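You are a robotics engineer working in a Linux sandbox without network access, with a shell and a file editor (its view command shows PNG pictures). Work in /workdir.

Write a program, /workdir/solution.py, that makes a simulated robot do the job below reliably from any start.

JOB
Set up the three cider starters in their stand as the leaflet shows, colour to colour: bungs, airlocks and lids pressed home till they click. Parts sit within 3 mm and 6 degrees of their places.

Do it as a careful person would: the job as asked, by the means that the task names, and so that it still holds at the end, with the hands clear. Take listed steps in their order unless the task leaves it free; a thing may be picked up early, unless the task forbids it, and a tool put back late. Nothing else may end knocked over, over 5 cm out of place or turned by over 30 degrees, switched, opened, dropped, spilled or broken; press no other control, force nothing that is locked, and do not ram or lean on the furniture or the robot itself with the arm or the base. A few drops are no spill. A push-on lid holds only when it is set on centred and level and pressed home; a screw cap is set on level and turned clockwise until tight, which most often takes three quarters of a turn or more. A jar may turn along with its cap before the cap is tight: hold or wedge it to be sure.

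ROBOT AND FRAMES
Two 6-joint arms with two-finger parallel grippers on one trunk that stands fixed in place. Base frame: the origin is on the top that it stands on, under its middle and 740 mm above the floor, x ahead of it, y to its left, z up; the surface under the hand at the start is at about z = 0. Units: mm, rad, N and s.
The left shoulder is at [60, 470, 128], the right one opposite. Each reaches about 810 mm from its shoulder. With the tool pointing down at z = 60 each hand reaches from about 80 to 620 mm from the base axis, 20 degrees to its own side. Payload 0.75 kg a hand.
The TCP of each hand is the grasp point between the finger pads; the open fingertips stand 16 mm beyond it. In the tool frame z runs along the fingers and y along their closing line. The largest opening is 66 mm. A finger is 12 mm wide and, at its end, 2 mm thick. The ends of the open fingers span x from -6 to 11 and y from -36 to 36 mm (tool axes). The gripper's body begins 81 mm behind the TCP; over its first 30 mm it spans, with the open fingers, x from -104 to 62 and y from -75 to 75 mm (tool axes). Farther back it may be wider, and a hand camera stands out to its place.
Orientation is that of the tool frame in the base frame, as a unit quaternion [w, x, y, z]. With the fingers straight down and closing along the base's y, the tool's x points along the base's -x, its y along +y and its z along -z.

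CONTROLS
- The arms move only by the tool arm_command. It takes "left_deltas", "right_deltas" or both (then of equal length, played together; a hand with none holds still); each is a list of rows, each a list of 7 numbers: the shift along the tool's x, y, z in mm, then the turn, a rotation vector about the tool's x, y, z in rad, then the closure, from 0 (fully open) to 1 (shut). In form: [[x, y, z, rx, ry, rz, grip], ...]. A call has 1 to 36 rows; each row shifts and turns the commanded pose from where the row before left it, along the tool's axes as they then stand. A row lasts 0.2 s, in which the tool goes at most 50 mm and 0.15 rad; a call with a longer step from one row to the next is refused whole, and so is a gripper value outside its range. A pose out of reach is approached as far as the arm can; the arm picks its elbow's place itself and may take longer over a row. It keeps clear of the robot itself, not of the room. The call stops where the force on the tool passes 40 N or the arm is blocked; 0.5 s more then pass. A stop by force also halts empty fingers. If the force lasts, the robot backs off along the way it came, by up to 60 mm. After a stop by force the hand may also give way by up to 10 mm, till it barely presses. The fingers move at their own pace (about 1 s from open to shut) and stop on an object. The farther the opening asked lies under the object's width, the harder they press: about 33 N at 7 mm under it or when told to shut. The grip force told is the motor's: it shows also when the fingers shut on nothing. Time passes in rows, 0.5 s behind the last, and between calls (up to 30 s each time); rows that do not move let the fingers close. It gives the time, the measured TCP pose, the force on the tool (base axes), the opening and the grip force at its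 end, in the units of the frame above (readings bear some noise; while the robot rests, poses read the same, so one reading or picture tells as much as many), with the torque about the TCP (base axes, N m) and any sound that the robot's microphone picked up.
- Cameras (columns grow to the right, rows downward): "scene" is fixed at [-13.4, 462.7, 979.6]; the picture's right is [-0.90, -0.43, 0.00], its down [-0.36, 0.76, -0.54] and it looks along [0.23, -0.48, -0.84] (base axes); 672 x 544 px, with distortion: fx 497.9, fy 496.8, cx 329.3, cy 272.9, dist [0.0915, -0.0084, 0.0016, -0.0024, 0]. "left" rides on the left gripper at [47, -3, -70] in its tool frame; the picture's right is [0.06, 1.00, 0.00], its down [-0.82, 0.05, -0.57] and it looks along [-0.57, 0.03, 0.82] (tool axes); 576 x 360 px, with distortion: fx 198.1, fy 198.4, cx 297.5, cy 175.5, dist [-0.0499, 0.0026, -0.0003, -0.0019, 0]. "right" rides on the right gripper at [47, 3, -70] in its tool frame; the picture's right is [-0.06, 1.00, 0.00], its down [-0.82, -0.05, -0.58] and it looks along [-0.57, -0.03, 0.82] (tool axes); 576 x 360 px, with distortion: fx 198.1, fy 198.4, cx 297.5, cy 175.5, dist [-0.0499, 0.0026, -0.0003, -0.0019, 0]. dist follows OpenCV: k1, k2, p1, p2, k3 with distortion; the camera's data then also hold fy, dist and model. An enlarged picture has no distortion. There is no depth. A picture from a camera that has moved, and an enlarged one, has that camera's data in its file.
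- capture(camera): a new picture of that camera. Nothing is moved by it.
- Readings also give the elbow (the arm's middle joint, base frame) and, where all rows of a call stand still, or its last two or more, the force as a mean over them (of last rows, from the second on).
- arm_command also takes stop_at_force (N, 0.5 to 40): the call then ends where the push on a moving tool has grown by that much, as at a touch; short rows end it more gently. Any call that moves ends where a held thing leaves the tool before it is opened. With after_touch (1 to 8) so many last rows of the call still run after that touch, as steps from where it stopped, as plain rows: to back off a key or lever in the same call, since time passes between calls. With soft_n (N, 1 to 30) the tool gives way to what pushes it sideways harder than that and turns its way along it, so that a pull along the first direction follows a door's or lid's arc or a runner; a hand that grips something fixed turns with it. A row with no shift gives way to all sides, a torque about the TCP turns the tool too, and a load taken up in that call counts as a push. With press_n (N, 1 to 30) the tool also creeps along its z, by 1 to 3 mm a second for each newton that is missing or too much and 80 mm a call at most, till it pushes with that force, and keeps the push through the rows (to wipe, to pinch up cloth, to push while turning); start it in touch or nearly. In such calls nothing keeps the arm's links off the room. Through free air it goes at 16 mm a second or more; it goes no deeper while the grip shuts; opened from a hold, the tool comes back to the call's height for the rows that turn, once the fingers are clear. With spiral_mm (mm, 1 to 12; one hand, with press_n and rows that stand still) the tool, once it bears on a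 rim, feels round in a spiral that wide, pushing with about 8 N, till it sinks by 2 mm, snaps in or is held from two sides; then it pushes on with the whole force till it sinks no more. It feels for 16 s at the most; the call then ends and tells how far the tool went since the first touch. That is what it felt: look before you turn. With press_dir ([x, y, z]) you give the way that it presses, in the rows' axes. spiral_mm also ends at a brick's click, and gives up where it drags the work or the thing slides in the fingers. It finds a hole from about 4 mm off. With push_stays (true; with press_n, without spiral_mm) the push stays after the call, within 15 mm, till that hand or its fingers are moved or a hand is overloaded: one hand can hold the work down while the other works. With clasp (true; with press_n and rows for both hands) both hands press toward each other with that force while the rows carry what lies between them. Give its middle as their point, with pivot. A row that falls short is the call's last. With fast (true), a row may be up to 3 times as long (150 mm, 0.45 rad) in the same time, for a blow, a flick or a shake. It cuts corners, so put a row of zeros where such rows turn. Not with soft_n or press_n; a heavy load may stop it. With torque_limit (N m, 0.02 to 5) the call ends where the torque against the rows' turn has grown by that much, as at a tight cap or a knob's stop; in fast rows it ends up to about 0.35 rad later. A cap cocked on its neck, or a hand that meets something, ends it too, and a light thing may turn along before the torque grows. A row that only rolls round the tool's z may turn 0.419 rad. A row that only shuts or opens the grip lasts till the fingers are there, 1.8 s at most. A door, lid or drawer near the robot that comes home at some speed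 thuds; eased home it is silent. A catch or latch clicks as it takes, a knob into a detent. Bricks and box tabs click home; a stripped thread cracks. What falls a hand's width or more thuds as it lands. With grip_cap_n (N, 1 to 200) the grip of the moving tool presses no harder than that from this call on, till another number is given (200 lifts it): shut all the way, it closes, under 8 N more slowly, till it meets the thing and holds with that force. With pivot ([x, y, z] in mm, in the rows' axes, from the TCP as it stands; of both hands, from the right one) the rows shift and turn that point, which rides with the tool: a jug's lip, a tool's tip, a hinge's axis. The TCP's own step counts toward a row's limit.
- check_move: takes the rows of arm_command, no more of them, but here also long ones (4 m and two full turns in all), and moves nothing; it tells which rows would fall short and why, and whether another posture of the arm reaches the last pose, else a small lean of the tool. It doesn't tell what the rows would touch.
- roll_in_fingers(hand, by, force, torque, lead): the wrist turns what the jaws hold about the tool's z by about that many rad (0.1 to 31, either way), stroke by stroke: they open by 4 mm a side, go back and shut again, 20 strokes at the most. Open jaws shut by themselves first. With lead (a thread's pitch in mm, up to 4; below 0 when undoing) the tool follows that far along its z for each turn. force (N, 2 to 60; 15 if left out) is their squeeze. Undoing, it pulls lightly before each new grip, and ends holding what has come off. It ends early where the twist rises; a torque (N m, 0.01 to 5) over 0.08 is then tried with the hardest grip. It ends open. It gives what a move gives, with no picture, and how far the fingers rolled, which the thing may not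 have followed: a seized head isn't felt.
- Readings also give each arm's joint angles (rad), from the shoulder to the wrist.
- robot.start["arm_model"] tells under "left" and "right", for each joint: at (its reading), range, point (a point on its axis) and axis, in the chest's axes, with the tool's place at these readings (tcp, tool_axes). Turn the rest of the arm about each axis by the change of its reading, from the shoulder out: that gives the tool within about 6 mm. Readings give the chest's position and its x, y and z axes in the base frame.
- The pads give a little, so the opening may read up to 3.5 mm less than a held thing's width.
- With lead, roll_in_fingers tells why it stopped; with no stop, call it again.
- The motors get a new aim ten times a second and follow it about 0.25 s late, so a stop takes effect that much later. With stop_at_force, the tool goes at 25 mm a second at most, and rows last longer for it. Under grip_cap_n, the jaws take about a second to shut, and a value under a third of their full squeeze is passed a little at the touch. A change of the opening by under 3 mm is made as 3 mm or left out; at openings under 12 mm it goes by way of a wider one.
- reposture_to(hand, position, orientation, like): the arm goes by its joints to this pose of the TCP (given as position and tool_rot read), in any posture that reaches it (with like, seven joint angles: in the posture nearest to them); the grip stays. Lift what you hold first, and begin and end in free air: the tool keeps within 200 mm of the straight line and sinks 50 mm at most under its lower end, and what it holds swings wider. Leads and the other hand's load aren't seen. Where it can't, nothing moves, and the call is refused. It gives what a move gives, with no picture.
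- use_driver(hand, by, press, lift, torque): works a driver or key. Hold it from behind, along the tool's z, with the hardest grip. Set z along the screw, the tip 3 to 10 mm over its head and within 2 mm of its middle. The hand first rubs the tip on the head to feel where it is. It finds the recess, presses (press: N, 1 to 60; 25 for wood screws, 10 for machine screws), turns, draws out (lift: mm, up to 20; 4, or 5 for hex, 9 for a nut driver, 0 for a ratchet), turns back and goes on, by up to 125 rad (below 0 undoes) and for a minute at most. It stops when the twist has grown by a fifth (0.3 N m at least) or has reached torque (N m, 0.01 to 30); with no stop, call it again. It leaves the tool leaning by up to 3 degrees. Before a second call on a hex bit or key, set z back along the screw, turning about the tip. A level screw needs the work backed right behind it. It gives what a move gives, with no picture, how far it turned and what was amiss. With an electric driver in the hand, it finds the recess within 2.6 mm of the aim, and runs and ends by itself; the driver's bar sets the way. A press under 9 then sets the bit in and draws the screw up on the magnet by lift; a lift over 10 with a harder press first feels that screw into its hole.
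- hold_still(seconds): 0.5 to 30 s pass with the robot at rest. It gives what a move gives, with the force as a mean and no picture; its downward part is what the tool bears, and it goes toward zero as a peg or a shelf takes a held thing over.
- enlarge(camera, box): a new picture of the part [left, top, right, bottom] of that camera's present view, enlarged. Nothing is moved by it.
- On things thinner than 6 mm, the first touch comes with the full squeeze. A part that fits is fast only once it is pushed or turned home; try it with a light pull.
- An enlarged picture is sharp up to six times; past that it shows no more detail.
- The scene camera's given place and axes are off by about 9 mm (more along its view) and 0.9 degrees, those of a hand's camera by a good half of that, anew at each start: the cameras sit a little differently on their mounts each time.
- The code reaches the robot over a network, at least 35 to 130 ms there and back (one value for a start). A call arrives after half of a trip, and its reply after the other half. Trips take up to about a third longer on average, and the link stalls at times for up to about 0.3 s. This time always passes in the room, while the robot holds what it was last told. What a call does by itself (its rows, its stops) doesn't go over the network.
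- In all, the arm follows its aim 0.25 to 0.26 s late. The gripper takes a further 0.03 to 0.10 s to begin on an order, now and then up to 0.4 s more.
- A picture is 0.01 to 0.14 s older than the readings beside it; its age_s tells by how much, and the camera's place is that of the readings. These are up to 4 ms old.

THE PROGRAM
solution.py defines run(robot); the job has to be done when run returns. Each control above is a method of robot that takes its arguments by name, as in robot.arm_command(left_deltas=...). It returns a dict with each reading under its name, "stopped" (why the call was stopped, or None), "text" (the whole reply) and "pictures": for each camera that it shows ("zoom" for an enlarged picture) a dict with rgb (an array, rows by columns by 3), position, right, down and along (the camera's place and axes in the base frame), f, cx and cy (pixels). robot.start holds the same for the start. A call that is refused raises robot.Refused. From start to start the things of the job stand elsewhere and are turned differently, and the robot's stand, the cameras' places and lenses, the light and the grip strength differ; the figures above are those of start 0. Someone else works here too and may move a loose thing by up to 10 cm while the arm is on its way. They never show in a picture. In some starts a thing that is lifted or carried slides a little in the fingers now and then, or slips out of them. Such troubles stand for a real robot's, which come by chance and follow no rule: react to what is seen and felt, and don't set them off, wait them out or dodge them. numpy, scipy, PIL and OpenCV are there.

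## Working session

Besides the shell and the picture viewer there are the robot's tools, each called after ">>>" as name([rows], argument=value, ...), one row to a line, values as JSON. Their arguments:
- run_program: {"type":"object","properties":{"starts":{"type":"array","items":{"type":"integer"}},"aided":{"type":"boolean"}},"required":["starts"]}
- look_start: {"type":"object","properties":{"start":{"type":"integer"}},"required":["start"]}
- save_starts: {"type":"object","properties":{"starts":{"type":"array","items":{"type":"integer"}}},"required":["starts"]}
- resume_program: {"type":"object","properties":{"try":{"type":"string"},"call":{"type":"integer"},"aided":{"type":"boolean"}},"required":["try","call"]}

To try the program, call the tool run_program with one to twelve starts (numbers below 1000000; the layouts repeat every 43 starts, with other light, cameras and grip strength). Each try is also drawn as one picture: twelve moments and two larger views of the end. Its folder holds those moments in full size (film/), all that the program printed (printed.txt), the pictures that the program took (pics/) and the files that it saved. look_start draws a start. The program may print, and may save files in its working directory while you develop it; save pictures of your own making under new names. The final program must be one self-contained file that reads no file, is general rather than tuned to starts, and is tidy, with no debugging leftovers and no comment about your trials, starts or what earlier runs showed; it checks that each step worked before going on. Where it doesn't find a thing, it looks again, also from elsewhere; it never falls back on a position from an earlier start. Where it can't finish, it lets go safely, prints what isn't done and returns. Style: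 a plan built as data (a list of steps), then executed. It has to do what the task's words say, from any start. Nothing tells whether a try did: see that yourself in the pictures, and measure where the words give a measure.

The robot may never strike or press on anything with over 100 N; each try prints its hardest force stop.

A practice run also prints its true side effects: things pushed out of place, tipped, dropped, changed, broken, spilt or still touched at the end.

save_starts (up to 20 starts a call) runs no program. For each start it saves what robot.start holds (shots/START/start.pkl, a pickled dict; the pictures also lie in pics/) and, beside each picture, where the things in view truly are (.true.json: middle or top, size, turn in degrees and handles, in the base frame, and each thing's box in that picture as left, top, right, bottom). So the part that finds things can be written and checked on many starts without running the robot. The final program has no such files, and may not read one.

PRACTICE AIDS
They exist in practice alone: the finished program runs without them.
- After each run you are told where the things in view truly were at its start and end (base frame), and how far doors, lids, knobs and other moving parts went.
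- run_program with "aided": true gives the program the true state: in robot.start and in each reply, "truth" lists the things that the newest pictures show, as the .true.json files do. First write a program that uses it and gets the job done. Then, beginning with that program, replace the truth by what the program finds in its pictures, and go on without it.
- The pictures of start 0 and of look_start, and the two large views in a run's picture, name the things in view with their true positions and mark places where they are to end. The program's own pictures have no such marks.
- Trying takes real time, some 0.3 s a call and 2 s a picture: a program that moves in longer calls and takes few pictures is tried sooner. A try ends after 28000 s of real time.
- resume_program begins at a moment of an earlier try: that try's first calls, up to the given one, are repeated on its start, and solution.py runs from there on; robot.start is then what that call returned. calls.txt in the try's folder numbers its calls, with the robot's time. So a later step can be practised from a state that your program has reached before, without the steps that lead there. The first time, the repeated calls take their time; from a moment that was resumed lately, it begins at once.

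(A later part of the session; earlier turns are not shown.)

```bash
cd /workdir && cat src/10_base.py src/20_vision.py
```

```text
"""Sets up the three cider starters in their stand, in the leaflet's order.

The hand cameras find the things by their colour and outline.  The same
sightings calibrate both arms.  Each step of PLAN fetches one part, by way of
the table if one arm cannot do it alone, fits it and checks that it is home.
Units are mm, rad and N, in the base frame unless said otherwise.
"""
from dataclasses import dataclass, field

import cv2
import numpy as np
from scipy.ndimage import correlate1d
from scipy.spatial.transform import Rotation

COLOURS = ("yellow", "green", "red")
HANDS = ("left", "right")
X, Y, Z = np.eye(3)
DOWN = np.diag([-1.0, 1.0, -1.0])


class Trouble(Exception):
    """A move or a check did not turn out as planned."""


# ---------------------------------------------------------------- geometry

def rot(vector):
    vector = np.asarray(vector, float)
    return Rotation.from_rotvec(vector.reshape(-1, 3)).as_matrix().reshape(vector.shape[:-1] + (3, 3))


def rotvec(matrix):
    return Rotation.from_matrix(matrix).as_rotvec()


def norm(v):
    return np.linalg.norm(v, axis=-1)


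def unit(v):
    return v / np.maximum(norm(v), 1e-12)[..., None]


def ramp(value, low, high):
    return np.clip((value - low) / (high - low), 0, 1)


def wrap(angle):
    return (angle + np.pi) % (2 * np.pi) - np.pi


def skew(v):
    return np.array([[0, -v[2], v[1]], [v[2], 0, -v[0]], [-v[1], v[0], 0]])


def swing(a, b):
    """The shortest turn, as a rotation vector, from direction a to direction b."""
    cross = np.cross(a, b)
    return unit(cross) * np.arctan2(norm(cross), a @ b)


def heading(yaw):
    return np.array([np.cos(yaw), np.sin(yaw), 0.0])


def grid(*axes):
    return np.stack(np.meshgrid(*axes, indexing="ij"), -1).reshape(-1, len(axes)).astype(float)


def frame(position=(0, 0, 0), rotation=np.eye(3)):
    """Poses as 4 x 4 matrices."""
    position, rotation = np.asarray(position, float), np.asarray(rotation, float)
    pose = np.zeros(np.broadcast_shapes(position.shape[:-1], rotation.shape[:-2]) + (4, 4))
    pose[..., :3, :3], pose[..., :3, 3], pose[..., 3, 3] = rotation, position, 1
    return pose


def inverse(pose):
    return np.linalg.inv(pose)


def place(pose, points):
    return points @ np.swapaxes(pose[..., :3, :3], -1, -2) + pose[..., None, :3, 3]


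def origin(pose):
    return pose[..., :3, 3]


def axis(pose):
    return pose[..., :3, 2]


def nudge(pose, shift=(0, 0, 0), turn=(0, 0, 0)):
    """The pose shifted, and turned about its own origin, along the outer axes."""
    return frame(origin(pose) + shift, rot(turn) @ pose[..., :3, :3])


def gap(a, b):
    """The shift and the turn that lead from pose a to pose b."""
    return np.r_[origin(b) - origin(a), rotvec(b[:3, :3] @ a[:3, :3].T)]


def hand_pose(yaw, lean=0.0):
    """Fingers down, or leaning towards the heading yaw; the camera is on the near side."""
    return rot(np.multiply.outer(yaw, Z)) @ rot(np.multiply.outer(lean, -Y)) @ DOWN


# ------------------------------------------------------------------ shapes

def rings(*profile):
    """Points on circles about z, given as (radius, height)."""
    t = np.linspace(0, 2 * np.pi, 48, endpoint=False)
    return np.vstack([np.c_[r * np.cos(t), r * np.sin(t), np.full(len(t), z)] for r, z in profile])


@dataclass
class Edge:
    """A feature to look for: a convex body's outline, or with `inner` a line that has that point inside."""
    points: np.ndarray
    ink: str = "own"
    inner: np.ndarray = None
    near_side: bool = False


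def rim(radius, z, ink="any", near_side=False):
    points = rings((radius, z))
    return Edge(np.r_[points, points[:1]], ink, np.array([0, 0, z]), near_side)


def finger_edges(opening):
    line = np.array([[14.9, 17.6, -20], [7.7, 1.5, 16], [7.7, 0, 16], [-2.3, 0, 16], [-15.2, 3.6, -20]])
    line = line + Y * opening / 2
    return [Edge(line * [1, s, 1], "dark", (line[0] + line[4]) * [0.5, 0.5 * s, 0.5]) for s in (1, -1)]


SOCKETS = {"yellow": -95.0, "green": 0.0, "red": 95.0}
OUTLINES = {
    "stand": [Edge(grid([-150, 150], [-48, 48], [-16, 16]), "wood")]
    + [Edge(grid([x - 35, x + 35], [-46, -35], [16.2]), colour) for colour, x in SOCKETS.items()],
    "bottle": [Edge(rings((25.5, -57), (25.5, 15)), "juice"), Edge(rings((28.2, -25), (28.2, 5)), "juice")],
    "bung": [Edge(rings((16.5, -1), (16.5, 12), (15.5, 13))), Edge(rings((10.5, -13), (11.7, -10), (11.7, -1)))],
    "airlock": [Edge(rings((17, -13), (17, 33))), Edge(rings((3, -33), (4, -30), (4, -13)))],
    "bell": [Edge(rings((11, -17), (11, 17)))],
    "lid": [Edge(rings((20.5, -5.5), (20.5, 4.5), (19.5, 5.5)))],
}


# ------------------------------------------------------------------ vision

class View:
    """One picture, its camera's pose, and how strongly each pixel shows each colour ("ink")."""

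    def __init__(self, picture, light=None):
        self.rgb = np.asarray(picture["rgb"])
        self.size = np.array(self.rgb.shape[1::-1])
        axes = np.c_[picture["right"], picture["down"], picture["along"]]
        self.told = self.pose = frame(picture["position"], Rotation.from_matrix(axes).as_matrix())
        self.focal = np.array([picture["f"], picture.get("fy", picture["f"])])
        self.middle = np.array([picture["cx"], picture["cy"]])
        self.distortion = picture.get("dist", [0] * 5)
        self.light = self.table_light() if light is None else light
        self.ink = self.inks()

    def shades(self):
        smooth = cv2.GaussianBlur(self.rgb.astype(np.float32), (0, 0), 0.8) + 4
        red, green, blue = np.moveaxis(smooth, 2, 0)
        return np.log(red / green), np.log(blue / green), green

    def table_light(self):
        """The table's tint and brightness, against which all colours are judged."""
        a, b, level = self.shades()
        table = (a > 0) & (a < 0.3) & (b < -0.15) & (b > -0.5) & (level > 0.55 * np.percentile(level, 85))
        table |= table.sum() < 500
        return np.array([np.median(c[table]) for c in (a, b, level)], np.float32)

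    def inks(self):
        a, b, level = self.shades()
        a, b, level = a - self.light[0], b - self.light[1], level / self.light[2]
        ink = {
            "red": ramp(a, 0.2, 0.5) * ramp(b, -0.2, 0) * ramp(level * np.exp(a), 0.22, 0.4),
            "green": ramp(-a, 0.2, 0.4) * ramp(-b, -0.2, -0.05),
            "yellow": ramp(-b, 0.12, 0.36) * ramp(-abs(a - 0.06), -0.3, -0.15),
            "white": ramp(b, 0.05, 0.17) * ramp(level, 0.4, 0.6) * ramp(-abs(a + 0.1), -0.25, -0.15),
            "wood": ramp(-level, -0.75, -0.55) * ramp(a, -0.05, 0.05),
            "table": ramp(-abs(a), -0.14, -0.08) * ramp(-abs(b), -0.16, -0.09) * ramp(level, 0.4, 0.55),
        }
        ink["juice"] = np.maximum.reduce([ramp(-b, 0.1, 0.3), ink["red"], ink["green"]])
        ink["dark"] = ramp(-level, -0.65, -0.42) * (1 - ink["juice"]) * ramp(-a, -0.2, -0.08)
        blocked = cv2.morphologyEx((ink["dark"] > 0.6).astype(np.uint8), cv2.MORPH_OPEN, np.ones((7, 7)))
        ink["blocked"] = cv2.dilate(blocked, np.ones((7, 7)))
        return {name: (value * 255.0).astype(np.uint8) for name, value in ink.items()}

    def distort(self, flat):
        k1, k2, p1, p2, _ = self.distortion
        x, y = flat[..., 0], flat[..., 1]
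        r = np.minimum(x * x + y * y, 6)
        skewed = np.stack([2 * p1 * x * y + p2 * (r + 2 * x * x), p1 * (r + 2 * y * y) + 2 * p2 * x * y], -1)
        return flat * (1 + k1 * r + k2 * r * r)[..., None] + skewed

    def local(self, points):
        return (points - origin(self.pose)) @ self.pose[:3, :3]

    def project(self, points):
        local = self.local(points)
        flat = np.clip(local[..., :2] / np.maximum(local[..., 2:], 1e-3), -4, 4)
        return self.distort(flat) * self.focal + self.middle

    def ground(self, pixel, z):
        """Where the ray through a pixel meets the height z; None if it does not go down."""
        flat = seen = (np.asarray(pixel) - self.middle) / self.focal
        for _ in range(8):
            flat = flat + seen - self.distort(flat)
        ray = unit(self.pose[:3, :3] @ np.r_[flat, 1])
        return origin(self.pose) + ray * (z - self.pose[2, 3]) / ray[2] if ray[2] < -0.2 else None

    def sample(self, image, pixels):
        flat = pixels.reshape(-1, 2).astype(np.float32)
        padded = np.resize(flat, (len(flat) // 1024 + 1, 1024, 2))
        values = cv2.remap(image, padded, None, cv2.INTER_LINEAR, borderMode=cv2.BORDER_REPLICATE)
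        return values.reshape(-1, *image.shape[2:])[:len(flat)].reshape(pixels.shape[:-1] + image.shape[2:]) / 255.0

    def inside(self, pixels):
        return ((pixels > 3) & (pixels < self.size - 4)).all(-1)

    def sees(self, pixels):
        return self.inside(pixels) & (self.sample(self.ink["blocked"], pixels) < 0.5)

    def hull(self, edge, pose):
        """The corners of a convex body's outline; None if it reaches behind the camera."""
        local = self.local(place(pose, edge.points))
        if local[:, 2].min() < 8:
            return None
        return edge.points[cv2.convexHull((local[:, :2] / local[:, 2:] * 500).astype(np.float32), returnPoints=False)[:, 0]]

    def contour(self, edges, colour, pose):
        """Points along a shape's edges: (ink, points in the shape's frame, pixels, outward normals)."""
        found = []
        hulls = [None if e.inner is not None else self.hull(e, pose) for e in edges]
        for edge, hull in zip(edges, hulls):
            if edge.inner is None and hull is None:
                continue
            line = edge.points if hull is None else np.r_[hull, hull[:1]]
            local = self.local(place(pose, line))
            depth = np.maximum(local[:, 2:], 8)
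            run = np.r_[0, np.cumsum(norm(np.diff(local[:, :2] / depth, axis=0)))] * self.focal[0]
            count = int(np.clip(run[-1] / 2.5, 12, 140))
            at = (np.arange(count) + 0.5) * run[-1] / count
            k = np.clip(np.searchsorted(run, at) - 1, 0, len(line) - 2)
            share = ((at - run[k]) / np.maximum(run[k + 1] - run[k], 1e-9))[:, None]
            share = share * depth[k] / (share * depth[k] + (1 - share) * depth[k + 1])
            points = line[k] + share * (line[k + 1] - line[k])
            pixels = self.project(place(pose, points))
            along = unit(self.project(place(pose, points + 0.05 * unit(line[k + 1] - line[k]))) - pixels)
            normals = along[:, ::-1] * [1, -1]
            keep = self.inside(pixels)
            if hull is None:
                outward = self.project(place(pose, points + 0.01 * (points - edge.inner))) - pixels
                normals = normals * np.sign((normals * outward).sum(1))[:, None]
                if edge.near_side:
                    camera = place(inverse(pose), origin(self.pose)[None])
                    keep &= (unit(points - edge.inner) * unit(camera - points)).sum(1) > 0.02
            for other, body in zip(edges, hulls):
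                if hull is not None and body is not None and other is not edge and other.ink == edge.ink:
                    polygon = self.project(place(pose, body)).astype(np.float32)
                    keep &= [cv2.pointPolygonTest(polygon, tuple(p), True) < -1.0 for p in pixels]
            found.append((colour if edge.ink == "own" else edge.ink, points, pixels, normals, keep))
        return found

    def step(self, ink, pixels, normals, width=2.0):
        """How much the ink falls off across the given contour points."""
        if ink == "any":
            change = self.sample(self.rgb, pixels - normals * width) - self.sample(self.rgb, pixels + normals * width)
            return np.minimum(norm(change) * 1000 / self.light[2], 1)
        return self.sample(self.ink[ink], pixels - normals * width) - self.sample(self.ink[ink], pixels + normals * width)

    def nearest_edges(self, ink, pixels, normals, reach):
        """The offsets along the normals to the edges in the picture, and which of them are clear."""
        offsets = np.arange(-reach, reach + 0.1, 0.5)
        across = normals[:, None]
        line = pixels[:, None] + across * offsets[:, None]
        strength = sum(self.step(ink, line, across, width) for width in (1.0, 2.0)) / 2
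        best = np.argmax(strength * (1 - 0.4 * (offsets / reach) ** 2), 1)
        offset = offsets[best]
        for _ in range(2):
            colours = self.sample(self.rgb, pixels[:, None] + across * (offset[:, None] + np.arange(-3, 3.1, 0.5))[..., None])
            outer = colours[:, -3:].mean(1, keepdims=True)
            contrast = colours[:, :3].mean(1, keepdims=True) - outer
            share = np.clip(((colours - outer) * contrast).sum(2) / ((contrast ** 2).sum(2) + 1e-9), 0, 1)
            offset = offset + np.clip((share.sum(1) - 6.5) / 2, -1, 1)
        return offset, (strength.max(1) > 0.25) & (norm(contrast[:, 0]) * 255 > 0.07 * self.light[2])

    def trace(self, edges, colour, pose, reach):
        """Matches a shape's contour: (points, pixels found, normals, points in sight, points in all)."""
        parts, in_sight, total = [np.zeros((0, 7))], 0, 0
        for ink, points, pixels, normals, keep in self.contour(edges, colour, pose):
            total += (keep | ~self.inside(pixels)).sum()
            if ink != "dark":
                keep = keep & self.sees(pixels)
            if keep.any():
                points, pixels, normals = points[keep], pixels[keep], normals[keep]
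                offset, clear = self.nearest_edges(ink, pixels, normals, reach)
                parts.append(np.c_[points, pixels + normals * offset[:, None], normals][clear])
                in_sight += keep.sum()
        return (*np.split(np.vstack(parts), [3, 5], axis=1), in_sight, total)

    def silhouette(self, edges, pose):
        mask = np.zeros(self.rgb.shape[:2], np.uint8)
        for hull in (self.hull(e, pose) for e in edges if e.inner is None):
            if hull is not None:
                cv2.fillPoly(mask, [np.round(self.project(place(pose, hull)) * 8).astype(np.int32)], 1, shift=3)
        return mask > 0


@dataclass
class Fit:
    """A fitted pose; `support` is the share of the contour in sight that lies on edges in the picture."""
    pose: np.ndarray
    support: float = 0.0
    in_sight: float = 0.0
    information: np.ndarray = None
    pull: np.ndarray = None


def fit_shape(views, edges, colour, guess, spread, reaches=(5, 3, 2)):
    """Moves a shape from `guess`, which is good to `spread` (shift, turn), onto its edges in the views."""
    prior = np.diag(1 / np.r_[spread, 0.3] ** 2)
    pose, swell = guess, 0.0
    for reach in reaches:
        traces = [view.trace(edges, colour, pose, reach) for view in views]
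        if sum(len(t[0]) for t in traces) < 8:
            return Fit(guess)
        for _ in range(2):
            steps = np.r_[np.zeros((1, 6)), np.diag([0.01] * 3 + [1e-4] * 3)]
            poses = nudge(pose, steps[:, :3], steps[:, 3:])
            misses = np.hstack([((view.project(place(poses, points)) - pixels) * normals).sum(-1)
                                for view, (points, pixels, normals, _, _) in zip(views, traces)])
            slope = np.c_[(misses[1:] - misses[0]).T / steps[1:].sum(1), np.ones(misses.shape[1])]
            miss = misses[0] + swell
            weight = 1 / (1 + (miss / (0.3 * reach)) ** 2) / 0.5 ** 2
            information, pull = slope.T @ (slope * weight[:, None]), slope.T @ (weight * miss)
            change = -np.linalg.solve(information + prior, pull + prior @ np.r_[gap(guess, pose), swell])
            pose, swell = nudge(pose, change[:3], change[3:6]), swell + change[6]
    pull = pull + information @ change
    pull[6] += prior[6, 6] * swell
    coupling = information[:6, 6] / (information[6, 6] + prior[6, 6])
    in_sight = sum(t[3] for t in traces)
    return Fit(pose, (abs(miss + slope @ change) < 1.2).sum() / in_sight, in_sight / sum(t[4] for t in traces),
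               information[:6, :6] - np.outer(coupling, information[6, :6]), pull[:6] - coupling * pull[6])


def best_shift(views, edges, colour, pose, shifts, width=2.0):
    """The pose, moved by that one of the shifts which puts most of the contour on edges."""
    score = np.zeros(len(shifts))
    for view in views:
        for ink, points, _, normals, keep in view.contour(edges, colour, pose):
            keep[1::2] = False
            if keep.any():
                pixels = view.project(place(pose, points[keep]) + shifts[:, None])
                score += (view.step(ink, pixels, normals[keep], width) * view.inside(pixels)).sum(1)
    return nudge(pose, shifts[np.argmax(score)])
```

```bash
cd /workdir && cat src/30_kin.py src/40_arm.py dev/e5.py
```

```text
# -------------------------------------------------------------- kinematics

class Chain:
    """One arm's six joints: pan, shoulder, elbow, roll, wrist and tool roll."""

    JOINTS = [0, 1, 3, 4, 5, 6]
    TOOL = np.array([[0, 0, 1.0], [0, 1, 0], [-1, 0, 0]])

    def __init__(self, model, chest):
        points, at = np.array(model["point"]), model["at"]
        side = np.sign(model["axis"][0][2])
        self.signs = np.array([side, 1, 1, side, 1, side])
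        self.limits = np.array(model["range"])[self.JOINTS]
        self.shoulder = points[1] + chest
        upper = points[3] - points[1]
        self.lengths = norm(np.array([upper, points[5] - points[3], model["tcp"] - points[5]]))
        self.bend = np.arctan2(upper @ heading(side * at[0]), upper[2]) - at[1]

    def angles(self, readings):
        return np.array(readings)[self.JOINTS] * self.signs

    def links(self, q):
        """The tool's pose, and each joint's axis and a point on it."""
        q = np.asarray(q)
        turn = lambda about, angle: rot(np.multiply.outer(angle, about))
        pan = turn(Z, q[..., 0])
        fore = pan @ turn(Y, q[..., 1] + q[..., 2] - np.pi / 2)
        hand = fore @ turn(X, q[..., 3]) @ turn(Y, q[..., 4])
        elbow = self.shoulder + self.lengths[0] * (pan @ turn(Y, q[..., 1] + self.bend))[..., 2]
        wrist = elbow + self.lengths[1] * fore[..., 0]
        pose = frame(wrist + self.lengths[2] * hand[..., 0], hand @ turn(X, q[..., 5]) @ self.TOOL)
        shoulder = np.broadcast_to(self.shoulder, elbow.shape)
        axes = np.stack([pan[..., 2], pan[..., 1], pan[..., 1], fore[..., 0], hand[..., 1], hand[..., 0]], -2)
        return pose, axes, np.stack([shoulder, shoulder, elbow, wrist, wrist, wrist], -2)

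    def pose(self, q):
        return self.links(q)[0]

    def jacobian(self, q):
        pose, axes, points = self.links(q)
        return np.c_[np.cross(axes, origin(pose) - points), axes].T

    def solve(self, pose, flipped=False):
        """The joint angles for tool poses, with the elbow up; NaN where out of reach."""
        upper, fore, tool = self.lengths
        wrist = origin(pose) - tool * axis(pose) - self.shoulder
        pan, span = np.arctan2(wrist[..., 1], wrist[..., 0]), norm(wrist)
        with np.errstate(invalid="ignore"):
            at_shoulder = np.arccos((upper ** 2 + span ** 2 - fore ** 2) / (2 * upper * span))
            at_elbow = np.arccos((upper ** 2 + fore ** 2 - span ** 2) / (2 * upper * fore))
        lift = np.arccos(wrist[..., 2] / span) - at_shoulder - self.bend
        elbow = np.pi - at_elbow + self.bend
        forearm = rot(np.multiply.outer(pan, Z)) @ rot(np.multiply.outer(np.nan_to_num(lift + elbow) - np.pi / 2, Y))
        rest = np.swapaxes(forearm, -1, -2) @ pose[..., :3, :3] @ self.TOOL.T
        s = np.where(flipped, -1, 1)
        return np.stack([pan, lift, elbow, np.arctan2(s * rest[..., 1, 0], -s * rest[..., 2, 0]),
                         s * np.arccos(np.clip(rest[..., 0, 0], -1, 1)),
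                         np.arctan2(s * rest[..., 0, 1], s * rest[..., 0, 2])], -1)

    def room(self, q):
        """How far the joints are from their stops and from the stretched elbow."""
        low = np.maximum(self.limits[:, 0], [-9, -9, self.bend + 0.1, -9, -9, -9])
        return np.nan_to_num(np.minimum(q - low, self.limits[:, 1] - q).min(-1), nan=-1)


# -------------------------------------------------------------------- arms

class Arm:
    """One arm: its readings, its calibration and its moves.  `pose` is where the hand truly is."""

    # Expected size of the errors that calibration finds: the arm's base (shift, turn), five joint
    # offsets, four joints' sag, two link lengths and the camera's mount (shift, turn).
    ERROR_SPREAD = np.r_[[6, 6, 3], np.radians([0.4, 0.4, 1.5]), np.radians([1, 1, 3, 3, 3]),
                         np.radians([0.15] * 4), [0.7, 0.7], [6, 6, 6], np.radians([0.7] * 3)]
    STICTION = np.array([3.0, 9.0, 7.0, 4.0, 5.0, 4.0]) / 1000
    MAX_ROWS = 36

    def __init__(self, robot, name):
        self.robot, self.name = robot, name
        self.side = 1 if name == "left" else -1
        self.chain = Chain(robot.start["arm_model"][name], np.array(robot.start["chest position"]))
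        self.errors = np.zeros(len(self.ERROR_SPREAD))
        self.closure, self.light = 0.0, None
        self.held, self.in_hand = None, None
        self.drift = np.zeros(6)
        self.q = None
        self.take(robot.start)
        self.aim = self.q
        self.mount = inverse(self.reading) @ View(robot.start["pictures"][name]).told

    def take(self, reply):
        """Keeps the readings of a reply."""
        w, x, y, z = reply[self.name + "_tool_rot"]
        self.reading = frame(reply[self.name + "_position"], Rotation.from_quat([x, y, z, w]).as_matrix())
        q = self.chain.angles(reply[self.name + "_joint angles"])
        for _ in range(2):
            slope = self.chain.jacobian(q) * np.array([10] * 3 + [1500] * 3)[:, None]
            miss = gap(self.chain.pose(q), self.reading) * np.array([10] * 3 + [1500] * 3)
            q = q + np.linalg.solve(slope.T @ slope + np.eye(6) * 500 ** 2, slope.T @ miss)
        if self.q is not None:
            self.drift = np.where(abs(q - self.q) > 0.0015, np.sign(q - self.q), self.drift)
        self.q, self.reply = q, reply
        self.opening = reply[self.name + "_gripper_width"]

    def true_pose(self, q, errors=None):
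        """Where the hand is at these joint readings."""
        e = self.errors if errors is None else errors
        pose, axes, points = self.chain.links(q)
        levers = np.cross(axes, origin(pose)[..., None, :] - points)[..., 1:5, 2] / 300
        slip = np.zeros(np.broadcast_shapes(np.shape(q), e[..., :6].shape))
        slip[..., 1:] += e[..., 6:11]
        slip[..., 1:5] += e[..., 11:15] * levers
        pose, _, points = self.chain.links(q + slip)
        stretch = (unit(np.diff(points[..., 1:4, :], axis=-2)) * e[..., 15:17, None]).sum(-2)
        tilt = frame(self.chain.shoulder + e[..., :3], rot(e[..., 3:6]))
        return tilt @ frame(stretch - self.chain.shoulder) @ pose

    def camera_in_hand(self, errors=None):
        e = self.errors if errors is None else errors
        return frame(origin(self.mount) + e[..., 17:20], rot(e[..., 20:23]) @ self.mount[:3, :3])

    def camera_pose(self, q, told, errors=None):
        """Where the camera was for a picture that gave its pose as `told`."""
        return (self.true_pose(q, errors) @ inverse(self.chain.pose(q)) @ told @ inverse(self.mount)
                @ self.camera_in_hand(errors))

    @property
    def pose(self):
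        return self.true_pose(self.q) @ inverse(self.chain.pose(self.q)) @ self.reading

    def joints(self, pose, flipped=False):
        """The joint readings at which the hand truly has these poses; NaN where out of reach."""
        e = self.errors
        base = frame(self.chain.shoulder + e[:3], rot(e[3:6])) @ frame(-self.chain.shoulder)
        q = self.chain.solve(inverse(base) @ pose, flipped) - np.r_[0, e[6:11]]
        return q

    def exact_joints(self, pose, near):
        """The joint readings for one pose, in the posture of the readings `near`."""
        q = np.array(near)
        weights = np.array([1] * 3 + [150] * 3)
        for _ in range(6):
            slope = self.chain.jacobian(q) * weights[:, None]
            miss = gap(self.true_pose(q), pose) * weights
            q = q + np.clip(np.linalg.solve(slope.T @ slope + np.eye(6) * 25, slope.T @ miss), -0.3, 0.3)
        return q

    def rows(self, path):
        """The rows that lead the commanded pose through a series of joint angles."""
        poses = self.chain.pose(np.vstack([self.aim, path]))
        steps = inverse(poses[:-1]) @ poses[1:]
        return np.c_[origin(steps), rotvec(steps[:, :3, :3]), np.full(len(steps), self.closure)]

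    def command(self, rows, **options):
        reply = self.robot.arm_command(**{self.name + "_deltas": np.asarray(rows, float).tolist()}, **options)
        self.take(reply)
        return reply

    def follow(self, waypoints, pace=1.0, **options):
        """Moves through joint waypoints; `pace` is the share of the top speed.  False if stopped."""
        path, last = [], self.aim
        for goal in waypoints:
            fine = self.chain.pose(np.linspace(last, goal, 13))
            steps = inverse(fine[:-1]) @ fine[1:]
            count = max(norm(origin(steps)).max() * 12 / 44, norm(rotvec(steps[:, :3, :3])).max() * 12 / 0.135,
                        abs(goal - last).max() / 0.16)
            path.extend(np.linspace(last, goal, int(count / pace) + 2)[1:])
            last = goal
        for part in np.array_split(np.array(path), -(-len(path) // self.MAX_ROWS)):
            reply = self.command(self.rows(part), **options)
            if reply["stopped"]:
                self.aim = self.q
                return False
            self.aim = self.q + np.clip(part[-1] - self.q, -0.06, 0.06)
        return True

    def settle(self, pose, tolerance=0.7, tries=6):
        """Brings the hand to a pose nearby, allowing for the joints' stiction.  Gives the miss in mm."""
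        goal = self.exact_joints(pose, self.q)
        for _ in range(tries):
            miss = gap(self.pose, pose)
            if norm(miss[:3]) < tolerance and norm(miss[3:]) < tolerance * 0.012:
                break
            change = goal - self.q
            reverse = (change * self.drift < 0) & (abs(change) > 0.001)
            self.drift = np.where(reverse, 0, self.drift)
            if not self.follow([self.aim + change + reverse * np.sign(change) * self.STICTION], 0.4):
                raise Trouble("the %s hand met something" % self.name)
        return norm(gap(self.pose, pose)[:3])

    def wait(self, rows=1):
        return self.command([[0] * 6 + [self.closure]] * rows)

    def set_opening(self, opening):
        self.closure = float(np.clip(1 - opening / 66, 0, 1))
        self.wait()

    def look(self, box=None):
        """A picture from the hand's camera, whole or enlarged."""
        if box is None:
            picture = self.robot.capture(camera=self.name)["pictures"][self.name]
        else:
            picture = self.robot.enlarge(camera=self.name, box=[int(b) for b in box])["pictures"]["zoom"]
        view = View(picture, self.light)
        view.arm, view.q = self, self.q
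        view.pose = self.camera_pose(self.q, view.told)
        return view

import pickle
SURVEY=[(0.0,270,230,0.0,-0.35,0.0),(0.0,330,240,-0.35,0.5,0.0),(0.3,330,200,-1.1,0.1,0.3),(0.45,360,250,-0.2,0.5,-0.2),(0.75,430,240,-0.75,0.25,0.0),
        (0.95,480,190,0.4,0.0,0.25),(0.85,400,260,-0.1,-0.35,0.0),(1.1,370,200,1.1,0.0,-0.25),(1.35,260,230,0.1,-0.1,0.0),(0.6,330,175,1.9,0.15,0.0)]
def run(robot):
    arms=[Arm(robot,h) for h in HANDS]; log=[]
    def P(a,az,r,z,yaw,lean,tip):
        s=-a.side
        return frame(a.chain.shoulder*[1,1,0]+r*heading(s*az)+z*Z,hand_pose(s*(az+yaw),lean)@rot(X*tip*s))
    def snap(a,box=None):
        r=robot.capture(camera=a.name) if box is None else robot.enlarge(camera=a.name,box=box)
        log.append(dict(cam=a.name,tag='f' if box else 's',pic=r['pictures']['zoom' if box else a.name],q=a.q,w=a.opening,reply={k:v for k,v in a.reply.items() if k not in('pictures','truth')}))
    for a in arms: a.follow([a.joints(P(a,0,270,230,0,0,0))])
    for a in arms:
        for i,s in enumerate(SURVEY):
            q=a.joints(P(a,*s)); assert a.chain.room(q)>0,(s,q)
            a.follow([q]); a.wait(2); snap(a)
            if i in(0,6): snap(a,[168,90,428,252])
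        a.follow([a.joints(P(a,0,270,230,0,0,0))])
    pickle.dump(dict(start=robot.start,log=log),open('log.pkl','wb'))
```

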